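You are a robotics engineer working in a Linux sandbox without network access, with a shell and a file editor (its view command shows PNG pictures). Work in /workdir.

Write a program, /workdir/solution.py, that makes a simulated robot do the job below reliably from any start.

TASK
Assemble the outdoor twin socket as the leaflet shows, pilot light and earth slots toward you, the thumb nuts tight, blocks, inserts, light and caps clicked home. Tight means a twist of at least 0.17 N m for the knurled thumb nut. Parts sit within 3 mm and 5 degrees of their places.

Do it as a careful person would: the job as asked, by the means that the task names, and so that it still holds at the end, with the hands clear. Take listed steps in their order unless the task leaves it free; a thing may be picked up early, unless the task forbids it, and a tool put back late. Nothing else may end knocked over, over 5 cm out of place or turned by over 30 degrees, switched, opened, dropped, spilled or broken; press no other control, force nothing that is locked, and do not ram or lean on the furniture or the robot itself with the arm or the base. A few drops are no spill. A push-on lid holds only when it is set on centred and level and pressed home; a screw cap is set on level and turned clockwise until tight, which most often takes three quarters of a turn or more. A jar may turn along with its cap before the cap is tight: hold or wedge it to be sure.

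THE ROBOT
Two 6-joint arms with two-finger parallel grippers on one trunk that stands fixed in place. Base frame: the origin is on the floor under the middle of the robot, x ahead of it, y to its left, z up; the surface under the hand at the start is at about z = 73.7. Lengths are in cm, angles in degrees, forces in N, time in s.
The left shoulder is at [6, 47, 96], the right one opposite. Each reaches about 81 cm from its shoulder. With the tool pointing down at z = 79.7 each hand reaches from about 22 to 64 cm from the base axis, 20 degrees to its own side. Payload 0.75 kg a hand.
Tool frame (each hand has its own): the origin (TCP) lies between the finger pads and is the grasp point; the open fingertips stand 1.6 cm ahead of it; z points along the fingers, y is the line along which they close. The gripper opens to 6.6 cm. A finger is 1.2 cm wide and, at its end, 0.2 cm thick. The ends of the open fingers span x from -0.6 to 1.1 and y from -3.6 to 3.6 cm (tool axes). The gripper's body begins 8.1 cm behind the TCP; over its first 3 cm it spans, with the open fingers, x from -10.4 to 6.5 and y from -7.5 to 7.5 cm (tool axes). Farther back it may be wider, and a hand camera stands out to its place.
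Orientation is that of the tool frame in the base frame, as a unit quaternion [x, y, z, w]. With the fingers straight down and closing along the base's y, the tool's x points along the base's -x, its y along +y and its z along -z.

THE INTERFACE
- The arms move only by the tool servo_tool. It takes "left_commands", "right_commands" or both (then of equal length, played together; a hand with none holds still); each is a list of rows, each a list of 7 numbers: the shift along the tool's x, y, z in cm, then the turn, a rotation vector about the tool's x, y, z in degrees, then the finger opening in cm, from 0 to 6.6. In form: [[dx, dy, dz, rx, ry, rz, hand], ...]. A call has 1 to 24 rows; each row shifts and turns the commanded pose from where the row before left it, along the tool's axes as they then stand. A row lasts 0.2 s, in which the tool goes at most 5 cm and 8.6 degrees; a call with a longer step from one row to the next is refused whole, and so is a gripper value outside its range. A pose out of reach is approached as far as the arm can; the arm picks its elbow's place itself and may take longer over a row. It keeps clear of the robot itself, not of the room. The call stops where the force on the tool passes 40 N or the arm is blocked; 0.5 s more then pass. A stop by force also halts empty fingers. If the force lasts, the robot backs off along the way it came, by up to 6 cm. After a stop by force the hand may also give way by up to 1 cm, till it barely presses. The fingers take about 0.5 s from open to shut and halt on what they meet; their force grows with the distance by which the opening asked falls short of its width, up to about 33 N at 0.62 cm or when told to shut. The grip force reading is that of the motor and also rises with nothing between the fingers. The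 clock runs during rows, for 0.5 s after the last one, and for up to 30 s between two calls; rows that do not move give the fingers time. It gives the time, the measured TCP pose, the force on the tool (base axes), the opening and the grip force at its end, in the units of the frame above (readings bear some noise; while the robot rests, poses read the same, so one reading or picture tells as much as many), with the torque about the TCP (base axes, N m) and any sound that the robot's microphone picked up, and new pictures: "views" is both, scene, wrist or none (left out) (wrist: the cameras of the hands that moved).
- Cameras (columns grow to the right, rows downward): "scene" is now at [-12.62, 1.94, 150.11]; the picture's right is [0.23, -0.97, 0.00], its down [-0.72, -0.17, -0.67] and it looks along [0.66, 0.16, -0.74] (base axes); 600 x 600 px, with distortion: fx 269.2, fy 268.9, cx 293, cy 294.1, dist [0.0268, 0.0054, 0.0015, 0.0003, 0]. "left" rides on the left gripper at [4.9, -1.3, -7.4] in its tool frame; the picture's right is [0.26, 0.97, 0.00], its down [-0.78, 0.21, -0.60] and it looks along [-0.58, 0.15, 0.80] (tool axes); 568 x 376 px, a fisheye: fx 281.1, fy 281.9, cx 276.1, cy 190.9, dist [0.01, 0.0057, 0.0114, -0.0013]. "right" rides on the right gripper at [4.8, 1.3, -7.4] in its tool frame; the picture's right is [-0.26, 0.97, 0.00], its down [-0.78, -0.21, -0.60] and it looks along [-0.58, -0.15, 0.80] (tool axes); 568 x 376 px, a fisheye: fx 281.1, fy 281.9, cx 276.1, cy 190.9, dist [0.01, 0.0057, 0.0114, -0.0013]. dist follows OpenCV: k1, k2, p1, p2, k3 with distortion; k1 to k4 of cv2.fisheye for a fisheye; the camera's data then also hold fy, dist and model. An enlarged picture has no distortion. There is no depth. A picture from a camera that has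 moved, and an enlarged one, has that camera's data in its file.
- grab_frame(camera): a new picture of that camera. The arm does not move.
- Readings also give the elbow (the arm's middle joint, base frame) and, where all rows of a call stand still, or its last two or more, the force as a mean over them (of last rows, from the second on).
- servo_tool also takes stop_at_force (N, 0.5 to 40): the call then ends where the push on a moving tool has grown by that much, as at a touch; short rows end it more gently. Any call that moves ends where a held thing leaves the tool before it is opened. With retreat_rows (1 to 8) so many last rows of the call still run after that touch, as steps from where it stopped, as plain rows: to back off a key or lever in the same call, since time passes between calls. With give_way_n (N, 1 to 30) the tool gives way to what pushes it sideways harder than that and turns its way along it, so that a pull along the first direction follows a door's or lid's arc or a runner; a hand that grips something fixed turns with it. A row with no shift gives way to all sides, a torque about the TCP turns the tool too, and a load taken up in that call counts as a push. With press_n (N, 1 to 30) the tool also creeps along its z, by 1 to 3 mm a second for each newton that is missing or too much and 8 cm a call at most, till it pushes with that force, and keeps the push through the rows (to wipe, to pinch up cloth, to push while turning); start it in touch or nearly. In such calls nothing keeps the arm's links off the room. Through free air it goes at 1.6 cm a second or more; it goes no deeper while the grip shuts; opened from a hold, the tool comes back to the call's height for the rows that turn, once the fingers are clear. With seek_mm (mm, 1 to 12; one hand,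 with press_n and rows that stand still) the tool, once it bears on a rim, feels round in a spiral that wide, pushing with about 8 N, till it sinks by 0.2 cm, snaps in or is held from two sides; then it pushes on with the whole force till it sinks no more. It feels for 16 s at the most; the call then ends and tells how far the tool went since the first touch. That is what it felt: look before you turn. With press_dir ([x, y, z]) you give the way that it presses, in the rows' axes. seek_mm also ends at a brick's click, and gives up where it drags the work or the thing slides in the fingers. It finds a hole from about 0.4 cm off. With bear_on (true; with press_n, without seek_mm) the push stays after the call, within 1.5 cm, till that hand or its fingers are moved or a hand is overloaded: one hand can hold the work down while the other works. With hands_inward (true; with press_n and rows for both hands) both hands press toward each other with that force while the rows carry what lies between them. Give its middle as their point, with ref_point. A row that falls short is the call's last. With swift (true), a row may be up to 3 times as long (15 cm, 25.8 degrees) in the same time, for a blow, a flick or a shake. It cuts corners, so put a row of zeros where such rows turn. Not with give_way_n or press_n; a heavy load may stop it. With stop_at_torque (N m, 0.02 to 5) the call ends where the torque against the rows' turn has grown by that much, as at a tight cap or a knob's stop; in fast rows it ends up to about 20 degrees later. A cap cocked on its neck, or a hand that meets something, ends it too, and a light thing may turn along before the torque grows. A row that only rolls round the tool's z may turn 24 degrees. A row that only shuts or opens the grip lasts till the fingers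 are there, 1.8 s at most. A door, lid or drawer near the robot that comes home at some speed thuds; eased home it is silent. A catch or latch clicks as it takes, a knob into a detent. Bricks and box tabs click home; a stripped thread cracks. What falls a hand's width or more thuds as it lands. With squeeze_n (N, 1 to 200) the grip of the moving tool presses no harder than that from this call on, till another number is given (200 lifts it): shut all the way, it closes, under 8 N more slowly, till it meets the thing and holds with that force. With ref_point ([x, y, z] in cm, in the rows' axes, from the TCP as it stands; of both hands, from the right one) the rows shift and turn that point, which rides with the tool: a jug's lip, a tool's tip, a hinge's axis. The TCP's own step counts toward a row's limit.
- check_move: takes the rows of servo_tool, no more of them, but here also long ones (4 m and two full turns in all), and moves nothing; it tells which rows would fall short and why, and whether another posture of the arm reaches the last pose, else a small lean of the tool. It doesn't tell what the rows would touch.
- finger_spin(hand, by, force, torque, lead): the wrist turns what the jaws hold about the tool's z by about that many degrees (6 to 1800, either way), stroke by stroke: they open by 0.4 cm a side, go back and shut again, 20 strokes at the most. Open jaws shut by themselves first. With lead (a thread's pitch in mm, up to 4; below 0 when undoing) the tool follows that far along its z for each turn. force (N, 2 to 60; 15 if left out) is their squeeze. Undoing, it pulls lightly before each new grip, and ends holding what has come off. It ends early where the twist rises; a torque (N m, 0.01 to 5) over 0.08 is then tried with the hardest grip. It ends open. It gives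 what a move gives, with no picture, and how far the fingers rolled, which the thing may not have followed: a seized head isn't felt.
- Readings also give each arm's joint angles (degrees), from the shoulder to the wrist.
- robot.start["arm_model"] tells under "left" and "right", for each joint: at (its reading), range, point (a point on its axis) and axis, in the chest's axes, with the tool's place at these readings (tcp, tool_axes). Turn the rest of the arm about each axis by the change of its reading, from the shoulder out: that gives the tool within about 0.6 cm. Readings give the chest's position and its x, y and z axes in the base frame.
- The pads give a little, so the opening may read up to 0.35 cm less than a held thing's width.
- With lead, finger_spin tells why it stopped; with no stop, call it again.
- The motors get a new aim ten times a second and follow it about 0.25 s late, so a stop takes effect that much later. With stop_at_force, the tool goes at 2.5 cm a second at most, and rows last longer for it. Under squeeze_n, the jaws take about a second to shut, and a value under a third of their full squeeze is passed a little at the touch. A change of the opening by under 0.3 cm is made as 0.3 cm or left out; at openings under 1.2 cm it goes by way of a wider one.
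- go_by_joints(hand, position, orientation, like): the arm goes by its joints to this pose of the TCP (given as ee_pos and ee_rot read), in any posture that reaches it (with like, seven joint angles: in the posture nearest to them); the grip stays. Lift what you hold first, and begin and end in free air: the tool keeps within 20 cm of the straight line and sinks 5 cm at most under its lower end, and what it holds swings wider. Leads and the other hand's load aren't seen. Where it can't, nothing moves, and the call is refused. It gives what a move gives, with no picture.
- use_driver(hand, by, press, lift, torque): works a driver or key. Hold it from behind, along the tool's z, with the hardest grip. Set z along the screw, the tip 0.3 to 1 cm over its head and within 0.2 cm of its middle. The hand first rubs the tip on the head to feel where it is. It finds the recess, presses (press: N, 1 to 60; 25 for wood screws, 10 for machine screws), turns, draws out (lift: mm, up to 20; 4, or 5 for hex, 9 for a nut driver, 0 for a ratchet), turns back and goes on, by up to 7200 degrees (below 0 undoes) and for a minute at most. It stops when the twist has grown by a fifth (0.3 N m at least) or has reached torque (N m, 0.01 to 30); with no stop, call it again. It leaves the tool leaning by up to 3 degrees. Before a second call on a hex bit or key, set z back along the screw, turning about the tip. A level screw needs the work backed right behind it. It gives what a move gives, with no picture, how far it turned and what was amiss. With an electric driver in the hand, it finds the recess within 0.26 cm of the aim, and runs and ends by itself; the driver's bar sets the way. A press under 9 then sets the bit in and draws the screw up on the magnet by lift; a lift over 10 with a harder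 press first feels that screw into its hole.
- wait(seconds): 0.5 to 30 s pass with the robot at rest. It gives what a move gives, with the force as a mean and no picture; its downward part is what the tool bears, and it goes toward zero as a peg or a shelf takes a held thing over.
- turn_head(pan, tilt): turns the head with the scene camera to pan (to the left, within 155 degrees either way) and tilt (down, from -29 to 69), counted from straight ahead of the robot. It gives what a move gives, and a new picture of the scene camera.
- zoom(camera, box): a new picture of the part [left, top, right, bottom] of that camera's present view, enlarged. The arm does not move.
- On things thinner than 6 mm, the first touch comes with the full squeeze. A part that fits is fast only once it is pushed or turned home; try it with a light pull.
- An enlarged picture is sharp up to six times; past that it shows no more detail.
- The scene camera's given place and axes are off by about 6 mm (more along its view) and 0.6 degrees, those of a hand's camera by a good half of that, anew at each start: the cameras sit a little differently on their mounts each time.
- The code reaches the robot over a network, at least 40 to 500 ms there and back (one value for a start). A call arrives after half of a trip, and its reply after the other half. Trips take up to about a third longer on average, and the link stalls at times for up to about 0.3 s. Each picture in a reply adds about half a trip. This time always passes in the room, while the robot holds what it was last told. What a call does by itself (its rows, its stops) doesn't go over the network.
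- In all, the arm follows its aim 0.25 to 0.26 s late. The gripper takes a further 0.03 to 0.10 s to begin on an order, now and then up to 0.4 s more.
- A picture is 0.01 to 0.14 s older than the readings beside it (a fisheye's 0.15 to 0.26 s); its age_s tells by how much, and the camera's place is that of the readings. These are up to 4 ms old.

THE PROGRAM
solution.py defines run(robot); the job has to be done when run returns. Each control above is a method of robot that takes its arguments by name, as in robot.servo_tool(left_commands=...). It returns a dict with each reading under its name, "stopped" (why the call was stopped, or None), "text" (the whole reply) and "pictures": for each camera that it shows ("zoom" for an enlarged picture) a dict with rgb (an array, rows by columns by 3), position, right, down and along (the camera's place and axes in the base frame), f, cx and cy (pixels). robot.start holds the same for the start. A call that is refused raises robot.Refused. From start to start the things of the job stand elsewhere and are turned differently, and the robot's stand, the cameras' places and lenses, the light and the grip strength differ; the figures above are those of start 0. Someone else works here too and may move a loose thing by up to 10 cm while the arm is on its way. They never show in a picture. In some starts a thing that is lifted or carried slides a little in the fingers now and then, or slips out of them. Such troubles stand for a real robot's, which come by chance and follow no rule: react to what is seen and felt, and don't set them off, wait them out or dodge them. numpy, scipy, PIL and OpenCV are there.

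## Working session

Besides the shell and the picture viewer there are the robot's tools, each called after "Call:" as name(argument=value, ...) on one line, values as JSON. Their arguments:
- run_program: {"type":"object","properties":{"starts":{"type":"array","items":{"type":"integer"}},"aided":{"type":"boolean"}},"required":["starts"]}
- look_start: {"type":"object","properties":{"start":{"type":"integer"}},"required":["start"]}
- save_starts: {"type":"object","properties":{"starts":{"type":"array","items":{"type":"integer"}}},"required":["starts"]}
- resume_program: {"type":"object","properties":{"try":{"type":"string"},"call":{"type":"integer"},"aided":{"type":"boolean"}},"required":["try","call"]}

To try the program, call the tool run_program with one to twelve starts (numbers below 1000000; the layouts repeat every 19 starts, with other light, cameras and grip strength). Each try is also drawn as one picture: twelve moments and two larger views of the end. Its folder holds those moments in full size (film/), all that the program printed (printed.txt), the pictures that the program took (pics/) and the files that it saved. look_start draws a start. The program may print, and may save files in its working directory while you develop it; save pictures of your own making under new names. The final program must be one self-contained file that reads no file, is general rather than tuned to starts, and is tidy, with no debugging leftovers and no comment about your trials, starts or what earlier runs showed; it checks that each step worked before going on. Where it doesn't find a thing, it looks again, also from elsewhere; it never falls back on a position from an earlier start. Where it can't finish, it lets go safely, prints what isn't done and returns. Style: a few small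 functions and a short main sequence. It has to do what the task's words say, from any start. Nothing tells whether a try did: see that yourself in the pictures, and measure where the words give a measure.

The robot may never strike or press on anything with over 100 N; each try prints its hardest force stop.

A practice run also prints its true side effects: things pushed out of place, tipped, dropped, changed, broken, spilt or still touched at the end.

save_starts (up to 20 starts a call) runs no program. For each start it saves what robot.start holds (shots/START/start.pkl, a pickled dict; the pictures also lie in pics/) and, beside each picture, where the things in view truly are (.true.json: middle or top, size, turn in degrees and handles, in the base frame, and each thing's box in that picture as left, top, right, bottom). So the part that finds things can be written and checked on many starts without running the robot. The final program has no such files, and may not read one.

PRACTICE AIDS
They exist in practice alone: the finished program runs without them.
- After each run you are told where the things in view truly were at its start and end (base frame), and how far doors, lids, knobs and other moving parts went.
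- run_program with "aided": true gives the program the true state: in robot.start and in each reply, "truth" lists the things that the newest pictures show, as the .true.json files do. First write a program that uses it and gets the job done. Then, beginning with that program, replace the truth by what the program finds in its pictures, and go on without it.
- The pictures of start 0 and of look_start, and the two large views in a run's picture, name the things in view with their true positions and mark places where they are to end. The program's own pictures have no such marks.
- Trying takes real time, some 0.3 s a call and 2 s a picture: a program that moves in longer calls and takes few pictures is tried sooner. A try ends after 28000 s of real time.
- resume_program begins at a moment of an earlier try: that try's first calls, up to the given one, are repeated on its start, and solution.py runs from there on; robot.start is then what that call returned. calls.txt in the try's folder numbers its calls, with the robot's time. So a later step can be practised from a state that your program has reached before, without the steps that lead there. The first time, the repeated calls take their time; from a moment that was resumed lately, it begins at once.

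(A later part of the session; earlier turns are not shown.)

```bash
cd /workdir && cat src/d_models.py src/e_find.py
```

```text
# ---------------------------------------------------------------- the kit, in the frame of the box

BOX_TOP, STUD_TOP, FLOOR, RAILS, TABLE = 5.8, 7.53, .41, 1.2, -1.
PLATE, BOSS_TOP, FLANGE, COLLAR, DECK = .6, 1.9, 2.46, 1.14, 6.85
STUDS = [(a * 4.1, b * 7.6) for a, b in ((-1, 1), (1, -1), (1, 1), (-1, -1))]
SEATS = {'blue': 0., 'red': 4.4, 'green': -4.4}
BOSSES, LIGHT_HOLE, STAND = [(0, -3), (0, 3)], (-3.6, 0), (-6, -29)
MAT = np.array([(-19.3, -35.8), (13.2, 35.8)])
TIP = np.array([.32, 0, 1.6])
DOWN, HEADINGS = turn(Y, 180), turn(Z, np.arange(0, 360, 15))


def box_shape():
    s = Shape(.45)
    s.brick((-5, 5), (-8.5, 8.5), (0, FLOOR))
    for a in SIGNS:
        s.brick((a * 5, a * 4.69), (-8.5, 8.5), (FLOOR, BOX_TOP))
        s.brick((-1.24, 1.24), (a * 8.5, a * 8.19), (FLOOR, 3.))
        for b in SIGNS:
            s.brick((a * 1.24, a * 4.69), (b * 8.5, b * 8.19), (FLOOR, BOX_TOP))
            s.brick((a * 3.19, a * 4.69), (b * 6.69, b * 8.19), (FLOOR, BOX_TOP))
    s.fuse()
    s.edges = s.edges[s.edges[:, 2] > np.where(abs(s.edges[:, 0]) < 1.3, 2.9, BOX_TOP - .01)]
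    for stud in STUDS:
        s.drum(.235, BOX_TOP, STUD_TOP, stud)
    for y in SEATS.values():
        s.loop(rect(1.155, 1.66, 1.12, (0, y)))
        s.loop(rect(.745, 1.24, FLOOR + .02, (0, y)))
        s.circle(.79, FLOOR + .02, (2.295, y))
        for a in SIGNS:
            s.brick((a * 1.155, a * .95), (y - 1.66, y + 1.66), (FLOOR, 1.12), False)
            s.brick((-1.155, 1.155), (y + a * 1.66, y + a * 1.45), (FLOOR, 1.12), False)
    return s


def jig_shape():
    """The mat with the box's stops, the rails and the light's stand."""
    s = Shape(.7)
    s.brick(*MAT.T, (TABLE, 0), False)
    s.loop(rect(*np.ptp(MAT, axis=0) / 2, 0, MAT.mean(0)))
    s.brick(STAND[0] + 1.5 * np.array(SIGNS), STAND[1] + 1.5 * np.array(SIGNS), (0, 1.2))
    for a in SIGNS:
        s.brick((-16.45, 11.5), (24 + a * 5.3, 24 + a * 6.3), (0, 1.12))
        s.brick((-2.5, 2.5), (a * 8.6, a * 9.8), (0, 1.13))
        for b in SIGNS:
            s.brick((a * 5.08, a * 6.3), (b * 5.4, b * 8.2), (0, 1.13))
    return s


def back_shape():
    """The corner behind the rails, which the hands keep out of."""
    s = Shape(1)
    s.brick((15.5, 45), (13, 60), (TABLE, 10), False)
    return s


def body_shape():
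    """The plate that carries the arms, in the base frame, with the margin that the robot keeps from it."""
    s = Shape(1)
    s.brick((-10, 18.2), (-62, 62), (80, 84.7), False)
    return s


def leaflet_shape():
    s = Shape(1)
    s.hull(rect(8, 22.3, 0, (7.4, 0)), rect(.5, 22.3, 26.5, (15, 0)))
    return s


def block_shape():
    s = Shape(.15)
    s.brick((-.8, .8), (-1.3, 1.3), (.1, 2.37))
    s.hull(rect(.7, 1.2), rect(.8, 1.3, .1))
    s.loop(rect(.8, 1.3, 2.04))
    for y in (-.835, 0, .835):
        s.circle(.35, 2.4, (0, y))
        s.circle(.28, 2.4, (0, y))
        for a, radius in itertools.product(SIGNS, (.177, .254)):
            s.circle(radius, 0, pose=shift(a * .8, y, 1.3) @ turn(Y, 90))
    return s


def grommet_shape():
    s = Shape(.15)
    for a in SIGNS:
        s.brick((a * .185, a * .55), (-1.6, 1.6), (0, 3.08))
    s.brick((-.185, .185), (-1.2, 1.2), (.3, 3.08))
    s.fuse()
    return s


def gasket_shape():
    s = Shape(.35)
    for a in SIGNS:
        s.brick((a * 5, a * 4.3), (-6.7, 6.7), (0, .4))
        s.brick((-3.2, 3.2), (a * 8.5, a * 7.8), (0, .4))
        for b in SIGNS:
            s.brick((a * 5, a * 3.2), (b * 8.5, b * 6.7), (0, .4))
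    s.fuse()
    for stud in STUDS:
        s.circle(.293, .4, stud)
    return s


def panel_shape():
    s = Shape(.3)
    s.brick((-5, 5), (-8.5, 8.5), (0, PLATE))
    for stud in STUDS:
        s.circle(.3, PLATE, stud)
    for boss in BOSSES:
        s.drum(2.43, PLATE, BOSS_TOP, boss)
        s.loop(rect(1.39, 1.7, BOSS_TOP, boss))
    for radius in (1.045, .81):
        s.circle(radius, PLATE + .02, LIGHT_HOLE)
    return s


def nut_shape():
    s = Shape(.13)
    s.drum(1.06, .4, 1.28)
    s.drum(.6, 0, .4)
    s.circle(.28, 1.3)
    s.circle(.28, 0)
    return s


def insert_shape():
    s = Shape(.2)
    s.drum(2.3, FLANGE, 3.38)
    s.brick((-1.4, 1.4), (-1.6, 1.6), (.16, FLANGE))
    s.hull(rect(1.24, 1.44), rect(1.4, 1.6, .16))
    s.step = .1
    s.loop(rect(.375, .105, 3.38, (-.57, 0)))
    for a in SIGNS:
        s.loop(carry(shift(.57, a * .7, 3.38) @ turn(Z, -30 * a), rect(.385, .105)))
        for y in (-.86, 0, .86):
            s.circle(.22, 0, pose=shift(a * 1.4, y, .82) @ turn(Y, 90))
    return s


def light_shape():
    s = Shape(.1)
    s.drum(.495, .12, COLLAR)
    s.drum(.8, COLLAR, 1.6)
    s.drum(.735, 1.6, 2.2)
    s.hull(ring(.395), ring(.495, .12))
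    s.hull(ring(.735, 2.2), ring(.54, 2.45), ring(.1, 2.58))
    return s


def cap_shape():
    s = Shape(.3)
    s.drum(2.83, 0, 2.45)
    s.hull(ring(2.83, 2.45), ring(2.745, 2.55))
    for radius, z in ((2.745, 2.55), (2.83, 1.53), (2.83, 2.19)):
        s.circle(radius, z)
    return s


def finger_section(opening, depth):
    """Corners of both fingers, this far behind their ends."""
    xs, ys = (.82 + .198 * depth, -.175 - .356 * depth), (.098 * depth, .17 + .443 * min(depth, 5.8))
    return np.array([[(xs[i], a * (opening / 2 + ys[k]), TIP[2] - depth) for i, k in ((0, 0), (1, 0), (1, 1), (0, 1))]
                     for a in SIGNS])


@functools.cache
def fingers_shape(opening):
    s = Shape(.15)
    for a, end, middle, root in zip(SIGNS, *(finger_section(opening, depth) for depth in (0, 4.9, 7.5))):
        s.hull(end, middle)
        s.hull(middle, root)
        s.brick((-2.6, 3.), (a * (opening / 2 + .55), a * (opening / 2 + 2.75)), (-5.8, -4.5), False)
        s.loop(end)
        for k in range(3):
            s.line(end[k - 1], middle[k - 1])
    return s


@functools.cache
def hand_points(side, opening):
    """Points on the fingers, and on the hand's rail, camera, bracket and wrist."""
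    sections = np.concatenate([finger_section(opening, depth) for depth in (0, .5, 1, 1.6, 2.3, 3, 3.8, 4.6, 5.4, 6.2, 7)])
    fingers = np.concatenate([sections, (sections[:, :2] + sections[:, :1:-1]) / 2, sections[:, 2:].mean(1, keepdims=True)], 1)
    bulges = [(2.65, a * (opening / 2 + y), -5.3) for a in SIGNS for y in (.6, 2.7)]
    camera = turn(Z, -15 if side == 'left' else 15) @ shift(5.05, 0, -7.4) @ turn(Y, -37)
    body = [*((a * (2.8 - .14 * abs(y)), y, -7.7) for a in (-1, 0, 1) for y in np.linspace(-7.5, 7.5, 11)),
            *carry(camera, [*rect(.75, .75, -.3), *rect(.75, .75, -1.8)]),
            *((x, y, z) for x, z in ((-6.3, -11.5), (-8.1, -10.6), (-9.9, -9.8), (-11, -12.3)) for y in (-2.3, -.8, .8, 2.3)),
            *ring(3.4, -13, n=8), *ring(3.6, -17, n=8), *ring(4.5, -22, n=8)]
    return np.r_[fingers.reshape(-1, 3), bulges], np.array(body)


class Kind:
    """A sort of part: how it looks, how it can lie and where it can be pinched.

    A pinch is a frame whose y is the closing line, with the part's width along it."""

    def __init__(self, name, shape, colour, rests, pinches, folds, swing=180, painted_above=-1, stands=True, field=0):
        self.name, self.shape, self.colour = name, shape, colour
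        self.twins = turn(Z, np.arange(folds) * 360 / folds)
        self.points = np.r_[np.vstack(shape.corners), shape.edges[::3, :3]]
        self.painted = self.points[self.points[:, 2] > painted_above]
        self.middle = (self.points.min(0) + self.points.max(0)) / 2
        self.radius, self.height = norm(self.points - self.middle, axis=1).max(), self.points[:, 2].max()
        self.field = field or self.radius + 3      # the radius that a close-up of it takes in
        self.attitudes = np.concatenate([turn(Z, np.arange(0, 360 / (1 if tilt % 180 else folds), 15)) @ turn(axis, tilt)
                                         for axis, tilt in [(Y, 0)] + rests])
        lying = [turn(*rest) @ twin for rest in rests[:1] for twin in self.twins[::max(folds // 4, 1)]]
        self.stops = np.concatenate([HEADINGS[::2] @ way for way in [np.eye(4)] * stands + lying])
        tilts = np.arange(-swing, swing + 1, 6 if len(pinches) > 9 else 3)
        tips = twist([[*(.25 * np.sin(np.radians(tilt)) ** 4 * Z - TIP), 0, 0, 0] for tilt in tilts])
        swings = (turn(Y, tilts)[:, None] @ turn(Z, [0, 180]) @ DOWN @ tips[:, None]).reshape(-1, 4, 4)
        self.grasps = np.concatenate([frame @ swings for frame, _ in pinches])
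        self.widths = np.repeat([width for _, width in pinches], len(swings))


def across(z, *widths, centre=(0, 0)):
    """Pinches at height z, evenly spread round the part's axis."""
    return [(shift(*centre, z) @ turn(Z, 180 * k / len(widths)), width) for k, width in enumerate(widths)]


BOX, JIG, LEAFLET, BACK, BODY = box_shape(), jig_shape(), leaflet_shape(), back_shape(), body_shape()
BOX_ON_JIG = Shape(JIG.step).add(BOX).add(JIG)
ANY_FACE = [(Y, 90), (X, 90), (Y, 180)]
# A colour is a hue, its tolerance, the least and the greatest saturation, and the share of the part that has it.
BLOCKS = {name: Kind(f'{name} block', block_shape(), (hue, 17, .35, 1, .65), ANY_FACE, across(1.35, 2.6, 1.6), 2)
          for name, hue in (('red', 350), ('blue', 203), ('green', 158))}
GROMMET = Kind('grommet', grommet_shape(), (0, 360, 0, .3, .7), ANY_FACE, across(2., 3.2, 1.1), 2)
GASKET = Kind('gasket', gasket_shape(), (15, 15, .4, 1, .001), [],
              [(shift(x, y, -.1) @ turn(Z, 90 * (abs(x) > 4)), .7) for a in SIGNS for x, y in ((a * 4.65, 0), (0, a * 8.15))], 2, 42)
PANEL = Kind('panel', panel_shape(), (236, 14, .4, 1, .4), [],
             across(1., 2.7) + [pinch for boss in BOSSES for pinch in across(1.1, *[4.9] * 8, centre=boss)[2:6]], 1, 27)
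NUT = Kind('nut', nut_shape(), (43, 17, .35, 1, .6), [(Y, 90), (Y, 180)], across(.65, *[2.2] * 12), 24, field=7)
INSERT = Kind('insert', insert_shape(), (50, 40, 0, .45, .6), [(Y, 68), (Y, -68), (X, 73), (X, -73), (Y, 180)],
              across(2.72, *[4.6] * 12), 1)
LIGHT = Kind('light', light_shape(), (0, 16, .45, 1, .5), [(Y, 90)], across(1.65, *[1.55] * 12), 24,
             painted_above=1.59, stands=False)
CAP = Kind('cap', cap_shape(), (0, 360, 0, .3, .7), [(Y, 90), (Y, 180)], across(1.3, *[5.7] * 12), 24)

# A step puts a part at its goal; the part first meets its seat when it is `entry` above that.
Step = collections.namedtuple('Step', 'kind goal entry clicks')
STEPS = [*(Step(BLOCKS[colour], shift(0, y, FLOOR), .71, True) for colour, y in SEATS.items()),
         *(Step(GROMMET, shift(0, a * 8.345, 2.75) @ turn(Z, 90), 3.05, False) for a in SIGNS),
         Step(GASKET, shift(0, 0, BOX_TOP), STUD_TOP - BOX_TOP, False),
         Step(PANEL, shift(0, 0, DECK - PLATE), STUD_TOP - DECK + PLATE, False),
         *(Step(NUT, shift(*stud, DECK), STUD_TOP - DECK, False) for stud in STUDS),
         *(Step(INSERT, shift(*boss, DECK - PLATE + BOSS_TOP - FLANGE), FLANGE, True) for boss in BOSSES),
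         Step(LIGHT, shift(*LIGHT_HOLE, DECK - COLLAR), COLLAR, True),
         *(Step(CAP, shift(*boss, DECK + .06), 2.15, True) for boss in BOSSES)]


# ---------------------------------------------------------------- finding loose parts

RESTING, PROPPED = (.3, .3, .12, .5, .5, 6), (.3, .3, .3, 10, 10, 6)


def levels(*points):
    """The heights at which a part may rest at these places."""
    heights = set()
    for x, y, _ in points:
        if abs(x) < 5 and abs(y) < 8.5:
            heights |= {FLOOR, DECK, DECK - PLATE + BOSS_TOP}
        elif (abs((x, y) - MAT.mean(0)) < np.ptp(MAT, axis=0) / 2 + .3).all():
            heights |= {0., RAILS * (abs(y - 24) < 6.3)}
        else:
            heights |= {TABLE}
    return sorted(heights)


def middle_of(kind, pose):
    return carry(pose, [kind.middle])[..., 0, :]


def foot_of(kind, pose):
    """The place under the middle of a part, level with its lowest point."""
    return np.r_[middle_of(kind, pose)[:2], carry(pose, kind.points)[:, 2].min()]


def laid(kind, attitude, place):
    """Pose(s) of a part in this attitude with its middle over a place and its lowest point level with it."""
    pose = attitude.copy()
    pose[..., :3, 3] += place - middle_of(kind, pose)
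    pose[..., 2, 3] += place[2] - carry(pose, kind.points)[..., 2].min(-1)
    return pose


def leeway(kind, pose, sigmas):
    """Covariance for a part that may be off by these deviations about its middle, along the axes of the jig."""
    return doubt(sigmas, inv(pose) @ shift(middle_of(kind, pose)))


def colour_probes(view, kind, pose):
    """Pixels that should have the part's colour (weights above zero) and pixels that should not."""
    rim = view.project(carry(pose, kind.painted))
    rim = rim[np.argmax(rim @ ring(1, n=12)[:, :2].T, 0)]
    rim = np.r_[rim, (rim + np.roll(rim, 1, 0)) / 2][::2]
    pixels = np.concatenate([rim.mean(0) + share * (rim - rim.mean(0)) for share in (.45, .8, 1.4)])
    return pixels, np.repeat([.5, .5, -1. * (kind.colour[2] > 0)], len(rim)) / len(rim) / kind.colour[4]


def weigh(view, kind, fit):
    """The fit, scored by how much of the picture speaks for it."""
    pixels, weights = colour_probes(view, kind, fit.pose)
    columns, rows = np.clip(pixels, 0, view.size - 1).astype(int).T
    shown = view.shows(view.on_plane(pixels, middle_of(kind, fit.pose)[2]))
    tinted = np.clip(np.where(shown, view.likeness(kind.colour)[rows, columns], .5 * (weights > 0)) @ weights, 0, 1)
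    score = (fit.score * tinted - .2) * np.sqrt(fit.count / len(kind.shape.edges))
    return fit._replace(score=score - .02 * (fit.pose[2, 2] < -.7))


def seat_fit(view, kind, guess):
    """Fits a loose part near the guess, lying flat unless the picture shows it propped up."""
    fit = lambda pose, sigmas: weigh(view, kind, view.locate(kind.shape, pose, leeway(kind, pose, sigmas), 300))
    foot, ray = foot_of(kind, guess), view.pose[:3, 3] - middle_of(kind, guess)
    rises = [z - foot[2] for z in levels(*foot + ring(1, n=4)) if abs(z - foot[2]) < 1.5] or [0]
    resting = max((fit(shift(ray * rise / ray[2]) @ guess, RESTING) for rise in rises),
                  key=lambda way: way.score - .02 * norm(way.pose[:3, 3] - guess[:3, 3]))
    propped = fit(resting.pose, PROPPED)
    if propped.score > resting.score + .05 and propped.proof > 1.1 * resting.proof:
        return propped._replace(score=propped.score - .05)
    return resting


def rough_matches(view, kind, place, radius):
    """Slides the outline of each way that the part can lie over the picture; gives the best scores and poses."""
    scale = max(22 / kind.radius, 5)
    centre, n = place + kind.middle[2] * Z, int(radius * scale)
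    top = view.from_above(centre, radius + 2 * kind.radius, scale)
    tint = top.likeness(kind.colour)
    if tint.sum() < 100:
        return []
    grid = (np.indices((48, 48))[::-1].reshape(2, -1).T + .5) * top.size / 48
    shown = cv2.resize(view.shows(top.on_plane(grid, centre[2] + .5)).reshape(48, 48).astype(np.float32), top.size)
    shown = cv2.erode(shown, np.ones((3, 3)))
    edges, found = (top.edge_map(3) / np.float32(255) - .25) * shown, []
    window = lambda image, u, v: image[v - n:v + n:2, u - n:u + n:2]
    whole = lambda pixels: np.clip(pixels + .5, n, top.size - n).astype(int)
    for pose in laid(kind, kind.attitudes, place):
        points, along, _ = top.visible(kind.shape, pose)
        pick = np.linspace(0, len(points) - 1, 60).astype(int)
        pixels, normals, _ = top.trace(pose, points[pick], along[pick])
        score = np.mean([window(edges[k], *at) for k, at in zip(direction_bins(normals), whole(pixels))], 0)
        probes, weights = colour_probes(top, kind, pose)
        tinted = np.tensordot(weights, [window(tint, *at) for at in whole(probes)], 1)
        score *= np.sqrt(len(points) / len(kind.shape.edges)) * tinted.clip(0, 1)
        for _ in range(3):
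            v, u = np.unravel_index(score.argmax(), score.shape)
            found.append((score[v, u], shift((n - 2 * u) / scale, (2 * v - n) / scale, 0) @ pose))
            score[max(v - 8, 0):v + 9, max(u - 8, 0):u + 9] = 0
    return found


def same_place(kind, a, b):
    return norm(middle_of(kind, a) - middle_of(kind, b)) < kind.radius


def same_attitude(kind, a, b, within):
    return norm(untwist(inv(a) @ b @ kind.twins)[:, 3:], axis=1).min() < within


def spot(kind, sights, places, ways):
    """Fits at the likeliest places within these (view, place, radius), in several ways at each; the best first."""
    rough = [(score, pose, view) for view, place, radius in sights for score, pose in rough_matches(view, kind, place, radius)]
    groups = []
    for score, pose, view in sorted(rough, key=lambda match: -match[0]):
        group = next((g for g in groups if same_place(kind, pose, g[0][1])), None)
        if group is None and len(groups) < places and score > .05:
            groups.append([(view, pose)])
        elif group and len(group) < ways and not any(same_attitude(kind, pose, other, 25) for _, other in group):
            group.append((view, pose))
    return sorted((seat_fit(view, kind, pose) for group in groups for view, pose in group), key=lambda fit: -fit.score)


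def find_leaflet(view):
    """Pose of the leaflet: its foot and sides are a step from dark to bright."""
    poses = twist([(x, y, TABLE, 0, 0, yaw) for x in np.arange(14, 30, .4) for y in range(-22, 4) for yaw in range(-14, 15)])
    bright, step = view.tone.mean(2), 0
    for a in SIGNS:
        foot = [(.15 * a, y, .4 * a) for y in range(-20, 21, 2)]
        sides = [(.58 * z, b * (21 - .7 * a), z) for b in SIGNS for z in range(1, 7)]
        u, v = np.moveaxis(np.clip(view.project(carry(poses, foot + sides)), 0, view.size - 1).astype(int), -1, 0)
        step = step + a * bright[v, u] * (1 if a > 0 else 1.15)
    return poses[step.clip(-10, 30).sum(1).argmax()]
```

```bash
cd /workdir && cat src/f_arm.py src/g_plan.py
```

```text
# ---------------------------------------------------------------- cameras and arms

FRICTION = np.array([.28, .75, .28, .05, 0, .1])      # degrees by which a sliding joint trails its command
TRUST = np.array([.7, .6, .45, .5, .35, .6])      # the share of a joint's miss that will show again in the next move
STIFFNESS = np.array([175., 350, 350, 87, 175, 48])      # N cm per degree
OPEN = 6.6


class Setback(Exception):
    """A step did not come off; the part is looked for and taken anew."""


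def picture_pose(picture):
    pose = shift(picture['position'])
    pose[:3, :3] = Rotation.from_matrix(np.array([picture[k] for k in ('right', 'down', 'along')]).T).as_matrix()
    return pose


def enlarge(robot, camera, point, radius):
    """Enlarged picture of a ball round a point that is given in the camera's frame."""
    lens = robot.start['pictures'][camera]
    off_axis = np.radians(angle(point, Z))
    middle = unit(point[:2]) * (off_axis if lens['model'] == 'fisheye' else np.tan(off_axis)) * lens['f']
    size = np.array(lens['rgb'].shape[1::-1])
    half = np.clip(lens['f'] * np.arctan(radius / norm(point)), size[0] / 12, min(size[1] / 2 - 1, lens['f'] * .7))
    middle = np.clip(middle + [lens['cx'], lens['cy']], half, size - half)
    return robot.zoom(camera=camera, box=[int(v) for v in (*(middle - half), *(middle + half))])['pictures']['zoom']


class Arm:
    """One arm, commanded in joint angles and calibrated against the jig."""

    def __init__(self, robot, side):
        self.robot, self.side, self.opening, self.clicks = robot, side, OPEN, 0
        self.tried = []      # tool poses at which the fingers have closed in this step
        self.signs = np.array([-1, 1, 1, -1, 1, -1]) if side == 'left' else np.ones(6)
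        self.read(robot.start)
        self.command = self.joints.copy()
        self.given_mount = self.mount = inv(forward(side, self.joints)[0]) @ picture_pose(robot.start['pictures'][side])
        self.base, self.offsets = np.eye(4), np.zeros(6)
        self.cov = np.diag(np.array([1.5, 1.5, 1.5, .1, .1, 1, 1.5, 1, 1, 3, 3, 3, .4, .4, .6, .4, .4, .4]) ** 2)
        self.rest = joints_for(side, shift(SHOULDER[side] * [1, 1.35, 1] + [19, 0, 10]) @ DOWN)

    def read(self, reply):
        get = lambda name: np.array(reply[f'{self.side}_{name}'], float)
        joints = np.delete(get('joint angles'), 2) * self.signs
        pose, slope = forward(self.side, joints)
        miss = (get('ee_pos') - pose[:3, 3]) @ pose[:3, :3]
        self.joints = joints + slope[:3].T @ np.linalg.solve(slope[:3] @ slope[:3].T + .04 * np.eye(3), miss)
        self.width, self.reply = float(get('width')), reply
        self.force, self.torque = get('force'), get('ft_torque')
        self.clicks += 'snap' in reply['text'] or 'click' in reply['text'].partition('heard')[2]
        DEV.setdefault('trace', []).append((self.side, DEV['robot'] and DEV['robot'].n, getattr(self, 'command', joints).copy(), self.joints, self.force, self.torque))  # DEV

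    def pose_at(self, joints):
        return self.base @ forward(self.side, joints + self.offsets)[0]

    @property
    def pose(self):
        return self.pose_at(self.joints)

    @property
    def resting(self):
        return abs(self.joints - self.rest).max() < 8

    def joints_at(self, pose):
        return joints_for(self.side, inv(self.base) @ pose) - self.offsets

    def camera_at(self, joints):
        """The camera's pose and its twist for each unit of the calibration; with no joints, in the tool's frame."""
        if joints is None:
            return self.mount, np.c_[np.zeros((6, 12)), adjoint(self.mount)]
        tool, slope = forward(self.side, joints + self.offsets)
        tool = self.base @ tool
        return tool @ self.mount, np.c_[np.eye(6), adjoint(tool) @ slope, adjoint(tool @ self.mount)]

    def learn(self, view, fit, joints):
        """Takes in a sighting of the box or the fingers: a Kalman step on base, joint zeros and camera mount."""
        noise = inv(fit.info + 1e-3 * np.eye(6)) + doubt([.02] * 3 + [.05] * 3, inv(fit.pose) @ view.pose)
        base, offsets, mount, change = self.base, self.offsets, self.mount, np.zeros(18)
        for _ in range(3):
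            camera, slope = self.camera_at(joints)
            gain = self.cov @ slope.T @ inv(slope @ self.cov @ slope.T + noise)
            change = gain @ (slope @ change - untwist(camera @ inv(view.pose) @ fit.pose))
            self.base, self.offsets, self.mount = twist(change[:6]) @ base, offsets + change[6:12], mount @ twist(change[12:])
        self.cov = self.cov - gain @ slope @ self.cov + np.diag((.05 * change) ** 2)

    def look(self, point, radius):
        picture = enlarge(self.robot, self.side, carry(inv(self.pose @ self.mount), [point])[0], radius)
        joints = joints_for(self.side, picture_pose(picture) @ inv(self.given_mount))
        pose, slope = self.camera_at(joints)
        view = View(picture, pose, [(fingers_shape(round(self.width, 1)), pose @ inv(self.mount), .12)])
        view.joints, view.cov = joints, slope @ self.cov @ slope.T
        return view

    def play(self, commands, pace=1., **options):
        """Sends these joint commands as rows, with more rows between them where they lie far apart."""
        rows, pose = [], forward(self.side, self.command)[0]
        for goal in commands:
            steps = 2
            while steps > 1:
                speed = forward(self.side, self.command)[1] @ (goal - self.command)
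                steps = np.ceil(max(norm(speed[:3]) / 5, norm(speed[3:]) / 15, abs(goal - self.command).max() / 15) / pace + 1e-9)
                self.command = self.command + (goal - self.command) / steps
                last, pose = pose, forward(self.side, self.command)[0]
                rows.append([*map(float, untwist(inv(last) @ pose).round(6)), float(self.opening)])
        for k in range(0, len(rows), 24):
            try:
                self.read(self.robot.servo_tool(**{f'{self.side}_commands': rows[k:k + 24], 'swift': pace > .55, **options}))
                trouble = self.reply['stopped'] or 'out of reach' * ('out of reach' in self.reply['text'])
            except self.robot.Refused as refusal:
                trouble = f'refused: {refusal}'
            if trouble:
                self.command = self.joints.copy()
                raise Setback(trouble)

    def lead(self, path):
        """Commands that pull the joints along this path against their friction."""
        last, ahead, commands = self.joints, 0, []
        for joints in path:
            moves = abs(joints - last) > FRICTION / 8
            ahead, last = np.where(moves, np.sign(joints - last) * FRICTION, ahead), np.where(moves, joints, last)
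            commands.append(last + ahead)
        return commands

    def move(self, path, pace=.8, trust=TRUST):
        """Follows a path of joint angles; where the arm comes to rest corrects the next move."""
        self.play(self.lead([*path, path[-1]]), pace)
        self.command = self.command + trust * np.clip(self.joints - path[-1], -1.2, 1.2)

    def line_to(self, pose):
        start = self.pose
        way = untwist(inv(start) @ pose)
        return self.joints_at(start @ twist(np.linspace(0 * way, way, 2 + int(norm(way[:3]) / 1.5))[1:]))

    def slide(self, pose, pace=.25, trust=TRUST):
        self.move(self.line_to(pose), pace, trust)

    def grip(self, opening, squeeze=200):
        self.opening = min(opening, OPEN)
        self.play([self.command] * 3, .5, squeeze_n=squeeze)


# ---------------------------------------------------------------- planning

PLAY = 1.      # how much wider than a part the fingers open
REGRASP = 2.5      # the cost of putting a part down and taking it anew
EASY = 6.      # the highest cost of a pose within a stroke
PLACES = np.array([(x, y, 0.) for x in range(-16, 11) for y in range(-32, 15)])
Plan = collections.namedtuple('Plan', 'arm index tool span poses costs')


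class Relief:
    """Heights of all that stands on the bench, widened by several margins."""
    CELL, CORNER, CELLS = .15, np.array([-40, -70]), np.array([560, 930])

    def __init__(self, things):
        heights = np.full(self.CELLS, TABLE, np.float32)
        for shape, pose in things:
            for corners, planes in zip(shape.corners, shape.solids):
                cells, planes = self.cells(carry(pose, corners)), planes @ inv(pose)
                patch = tuple(slice(c.min(), c.max() + 1) for c in cells)
                outside = (np.moveaxis(np.mgrid[patch], 0, -1) * self.CELL + self.CORNER) @ planes[:, :2].T + planes[:, 3]
                up = planes[:, 2] > .02
                top = (-outside[..., up] / planes[up, 2]).min(-1)
                inside = (outside + top[..., None] * planes[:, 2]).max(-1) < .03
                heights[patch] = np.maximum(heights[patch], np.where(inside, top, TABLE))
        self.maps = [heights]
        for size in (3, 5, 7, 11, 15):
            self.maps.append(cv2.dilate(self.maps[-1], cv2.getStructuringElement(cv2.MORPH_ELLIPSE, (size, size))))

    def cells(self, points):
        return tuple(np.moveaxis(np.clip((points[..., :2] - self.CORNER) / self.CELL + .5, 0, self.CELLS - 1).astype(int), -1, 0))

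    def room(self, points, margins):
        """For each margin, the least height of these points over what lies under and beside them."""
        cells = self.cells(points)
        return np.stack([(points[..., 2] - self.maps[k][cells]).min(-1) for k in margins], -1)

    def crowding(self, arm, tools, opening):
        """The cost of having the hand at these poses: infinite where it would touch something, and higher if it is blind."""
        fingers, body = hand_points(arm.side, round(min(opening, OPEN), 1))
        cost = (self.room(carry(tools, body), (2, 3, 4)) < (.5, .8, 1.3)) @ (99, 3., 1.)
        free = cost < 99
        cost[free] += (self.room(carry(tools[free], fingers), (1, 2, 3)) < (.05, .12, .12)) @ (99, 2.5, .8)
        cost[free] += 2.5 * (self.room(carry(tools[free], np.linspace(arm.mount[:3, 3], TIP, 15)[:-3]), [2])[:, 0] < 0)
        return np.where(cost < 99, cost, np.inf)


def strain(joints):
    """The cost of postures: infinite out of range, and rising toward the ends of it."""
    _, shoulder, elbow, forearm, pitch, roll = np.moveaxis(joints, -1, 0)
    spare = np.stack([68.5 - shoulder, 1.5 * (elbow - 39.3), 100 - abs(forearm), pitch - 15, 118 - pitch, 166 - abs(roll)], -1)
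    return np.where(spare.min(-1) > 0, ((15 - spare).clip(0) ** 2).sum(-1) / 90 + (forearm / 45) ** 2 + (roll / 200) ** 2, np.inf)


def above(tool, height):
    """The tool drawn back upward, in the plane of its fingers."""
    raised = tool.copy()
    raised[..., :3, 3] += height * unit(Z - tool[..., 2, 1:2] * tool[..., :3, 1])
    return raised


def hold_costs(arm, relief, tools, widths, wanted=True):
    """The cost of closing or opening the fingers at each of these tool poses."""
    cost = np.full(tools.shape[:-2], np.inf)
    fair = wanted & (tools[..., 2, 2] < -.45) & (abs(tools[..., 2, 1]) < .42)
    poses = tools[fair]
    cost[fair] = (strain(arm.joints_at(poses)) + 3 * (1 + poses[:, 2, 2]) + 4 * abs(poses[:, 2, 1])
                  + 1.5 * (1 + poses[:, 2, :3] @ arm.mount[:3, 2]))
    for width in np.unique(widths):
        some = np.isfinite(cost) & (widths == width)
        cost[some] += relief.crowding(arm, tools[some], width + PLAY)
    return cost


def askew(part, tools, lift, lean, yaw):
    """These grasps raised, leant sideways and turned about the fingertips, and which of them still bite."""
    tips = carry(tools, [TIP])
    skew = twist(np.c_[0 * tips[:, 0], lean * unit(np.cross(tools[:, :3, 1], Z)) + yaw * Z])
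    skew[:, :3, 3] = (tips + lift * Z - carry(skew, tips))[:, 0]
    pads = [[TIP + (x, 0, -.25) + a * np.outer(part.kind.widths / 2 - .3, Y) for x in (-.4, .4)] for a in SIGNS]
    pads = carry(inv(part.pose) @ shift(.15 * Z) @ skew @ tools, np.array(pads)[..., None, :])[..., 0, :]
    return skew @ tools, (part.kind.shape.distance(pads) < 0).any(1).all(0)


def takes(arm, relief, part):
    """For each grasp: the cost of taking the part so, the tool's pose and the width that the fingers must span.

    Where the part is hard to get at, the hand may come askew and set it straight by closing."""
    kind, straight = part.kind, part.pose @ part.kind.grasps
    costs, tools, spans = hold_costs(arm, relief, straight, kind.widths), straight.copy(), kind.widths.copy()
    yaws = (0, 7) if len(kind.grasps) > 1000 else (0, -8, 8, -17, 17, -34, 34)
    for lift, lean, yaw in itertools.product(np.array([0, .08, .17, .3]) * kind.height, (0, -7, 7, -14, 14, -19, 19), yaws):
        extra = 2 + 3 * lift + (lean / 9) ** 2 + abs(yaw) / 15
        if costs.min() > extra + 2.5:
            others, bites = askew(part, straight, lift, lean, yaw)
            span = kind.widths + .6 * (abs(yaw) // 17)
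            cost = hold_costs(arm, relief, others, span, bites & ((abs(yaw) < 17) | (kind.widths == kind.widths.min()))) + extra
            gain = np.isfinite(hold_costs(arm, relief, above(others, 1.2), span, cost < costs))
            costs[gain], tools[gain], spans[gain] = cost[gain], others[gain], span[gain]
    return costs + sum(1.5 * (norm(tools - tool, axis=(1, 2)) < 1) for tool in arm.tried), tools, spans


def stroke_lengths(arm, tools, costs):
    """For tool poses all round a nut: how many easy ones follow each of them clockwise before the wrist's stop."""
    roll = arm.joints_at(tools)[..., 5]
    easy = (costs < EASY) & (abs(roll - np.roll(roll, -1, 0)) < 90)
    return np.cumprod([np.roll(easy, k, 0) for k in range(1, len(costs))], 0).sum(0)


def goal_costs(arm, relief, kind, goals):
    """The cost of each grasp at each goal: the shoulder needs room to press, and a nut room to be turned."""
    tools = goals[:, None] @ kind.grasps
    costs = hold_costs(arm, relief, tools, kind.widths)
    if kind is NUT and goals[0, 2, 3] > BOX_TOP:
        return costs + 50 / (stroke_lengths(arm, tools, costs) + 1)
    return costs + .7 * (arm.joints_at(tools)[..., 1] - 61).clip(0)


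def reaches(arms):
    """How far each place on the mat is from each shoulder."""
    return np.array([norm((PLACES - carry(arm.base, [SHOULDER[arm.side]]))[:, :2], axis=1) for arm in arms])


def free_poses(relief, kind, attitudes, penalties):
    """The part in these attitudes at bare places on the mat: the best place for each row of penalties."""
    space = cv2.distanceTransform((abs(relief.maps[0]) < .1).astype(np.uint8), cv2.DIST_L2, 5) * relief.CELL
    worth, poses = np.minimum(space[relief.cells(PLACES)] - kind.radius, 3.), []
    for penalty in penalties:
        if worth.max() > .3:
            place = PLACES[np.argmax(worth - penalty - 99 * (worth <= .3))]
            worth[norm(PLACES - place, axis=1) < 5] = 0
            poses.append(laid(kind, attitudes, place))
    return np.reshape(poses, (-1, 4, 4))


def stops_for(arms, relief, kind):
    """Poses in which a part can be put down to be taken anew, by the other arm or by the same."""
    left, right = awkward = abs(reaches(arms) - 45) / 4
    return free_poses(relief, kind, kind.stops, [*[awkward.max(0)] * 3, left / 2, right / 2, right / 2])


def plan_moves(arms, relief, part, goals):
    """The cheapest way to one of the goals, with stops on the mat where no single grasp will do.

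    Gives the first arm and grasp, all poses where it may put the part (goals first) and the cost by way of each."""
    kind = part.kind
    poses, left = goals, norm((goals - part.pose)[:, :3, 3], axis=1) / 8
    first, tools, spans = zip(*(takes(arm, relief, part) for arm in arms))
    costs = [goal_costs(arm, relief, kind, goals) for arm in arms]
    onward = lambda: [(cost + left[:, None]).min(0) for cost in costs]
    if np.min(np.add(first, onward())) > np.min(first) + np.min(costs) + REGRASP:
        stops = stops_for(arms, relief, kind)
        poses, left = np.r_[goals, stops], np.r_[left, np.full(len(stops), np.inf)]
        costs = [np.r_[cost, hold_costs(arm, relief, stops[:, None] @ kind.grasps, kind.widths)] for arm, cost in zip(arms, costs)]
        for _ in range(3):
            left = np.minimum(left, REGRASP + np.min([(cost + rest).min(1) for cost, rest in zip(costs, onward())], 0))
    total = np.add(first, onward())
    if not np.isfinite(total.min()):
        raise Setback('no grasp takes it to its place')
    which, index = np.unravel_index(total.argmin(), total.shape)
    log('plan', arms[which].side, 'cost %.1f take %.1f' % (total.min(), first[which][index]), 'w', kind.widths[index], 'tilt %d' % angle(-Z, tools[which][index][:3, 2]), 'skew', untwist(inv(part.pose @ kind.grasps[index]) @ tools[which][index])[3:].round(), arms[which].joints_at(tools[which][index]).round())  # DEV
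    return Plan(arms[which], index, inv(part.pose) @ tools[which][index], spans[which][index], poses, costs[which][:, index] + left)


def viewpoints(arm, relief, point, distance):
    """Tool poses that show this point to the hand's camera, their costs and the directions of view."""
    bearing = np.degrees(np.arctan2(*(point - carry(arm.base, [SHOULDER[arm.side]])[0])[1::-1]))
    side, tilt, roll, farther = np.mgrid[-60:61:30, -15:56:10, -150:151:30, :3].reshape(4, -1)
    gaze = arm.mount[:3, :3] @ unit(np.array([0, -.15, 1]))
    tools = (shift(point) @ turn(Z, bearing + side) @ turn(Y, -tilt) @ turn(Z, roll - side) @ DOWN
             @ shift(-arm.mount[:3, 3]) @ twist(np.outer(distance + 5 * farther, [*-gaze, 0, 0, 0])))
    directions = tools[:, :3, :3] @ gaze
    clear = relief.room(carry(tools, np.vstack(hand_points(arm.side, OPEN))), [4])[:, 0] > 2
    hidden = relief.room(point - directions[:, None] * np.arange(2, 12)[:, None], [3])[:, 0] < 0
    costs = strain(arm.joints_at(tools)) + 30 * (directions[:, 2] + .84) ** 2 + 6 * hidden + 3.5 * farther
    return tools, np.where(clear, costs, np.inf), directions


def travel(arm, relief, joints, load=np.zeros((0, 3))):
    """Goes to these joint angles, with the shoulder raised as far as the things on the way need."""
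    points = np.vstack([*hand_points(arm.side, round(arm.width, 1)), load])
    path = np.linspace(arm.joints, joints, 3 + int((abs(joints - arm.joints) / (3.5, 4, 5, 8, 8, 12)).max()))
    poses = np.array([arm.pose_at(q) for q in path])
    room = relief.room(carry(poses, points), [5])[:, 0]
    lift = (2.5 - room).clip(0)
    if norm(carry(poses, points) - carry(poses[0], points), axis=2).max() < 1.5:
        lift *= 0
    lift = np.maximum(lift, np.maximum(np.r_[lift[1:], 0], np.r_[0, lift[:-1]]))
    lift = np.minimum(np.maximum.accumulate(lift), np.maximum.accumulate(lift[::-1])[::-1])
    poses[:, 2, 3] += lift
    if lift[0] > .5:
        arm.slide(poses[0], .35)
    arm.move(arm.joints_at(poses[1:]))
    if lift[-1] > 0:
        arm.slide(arm.pose_at(joints))
```

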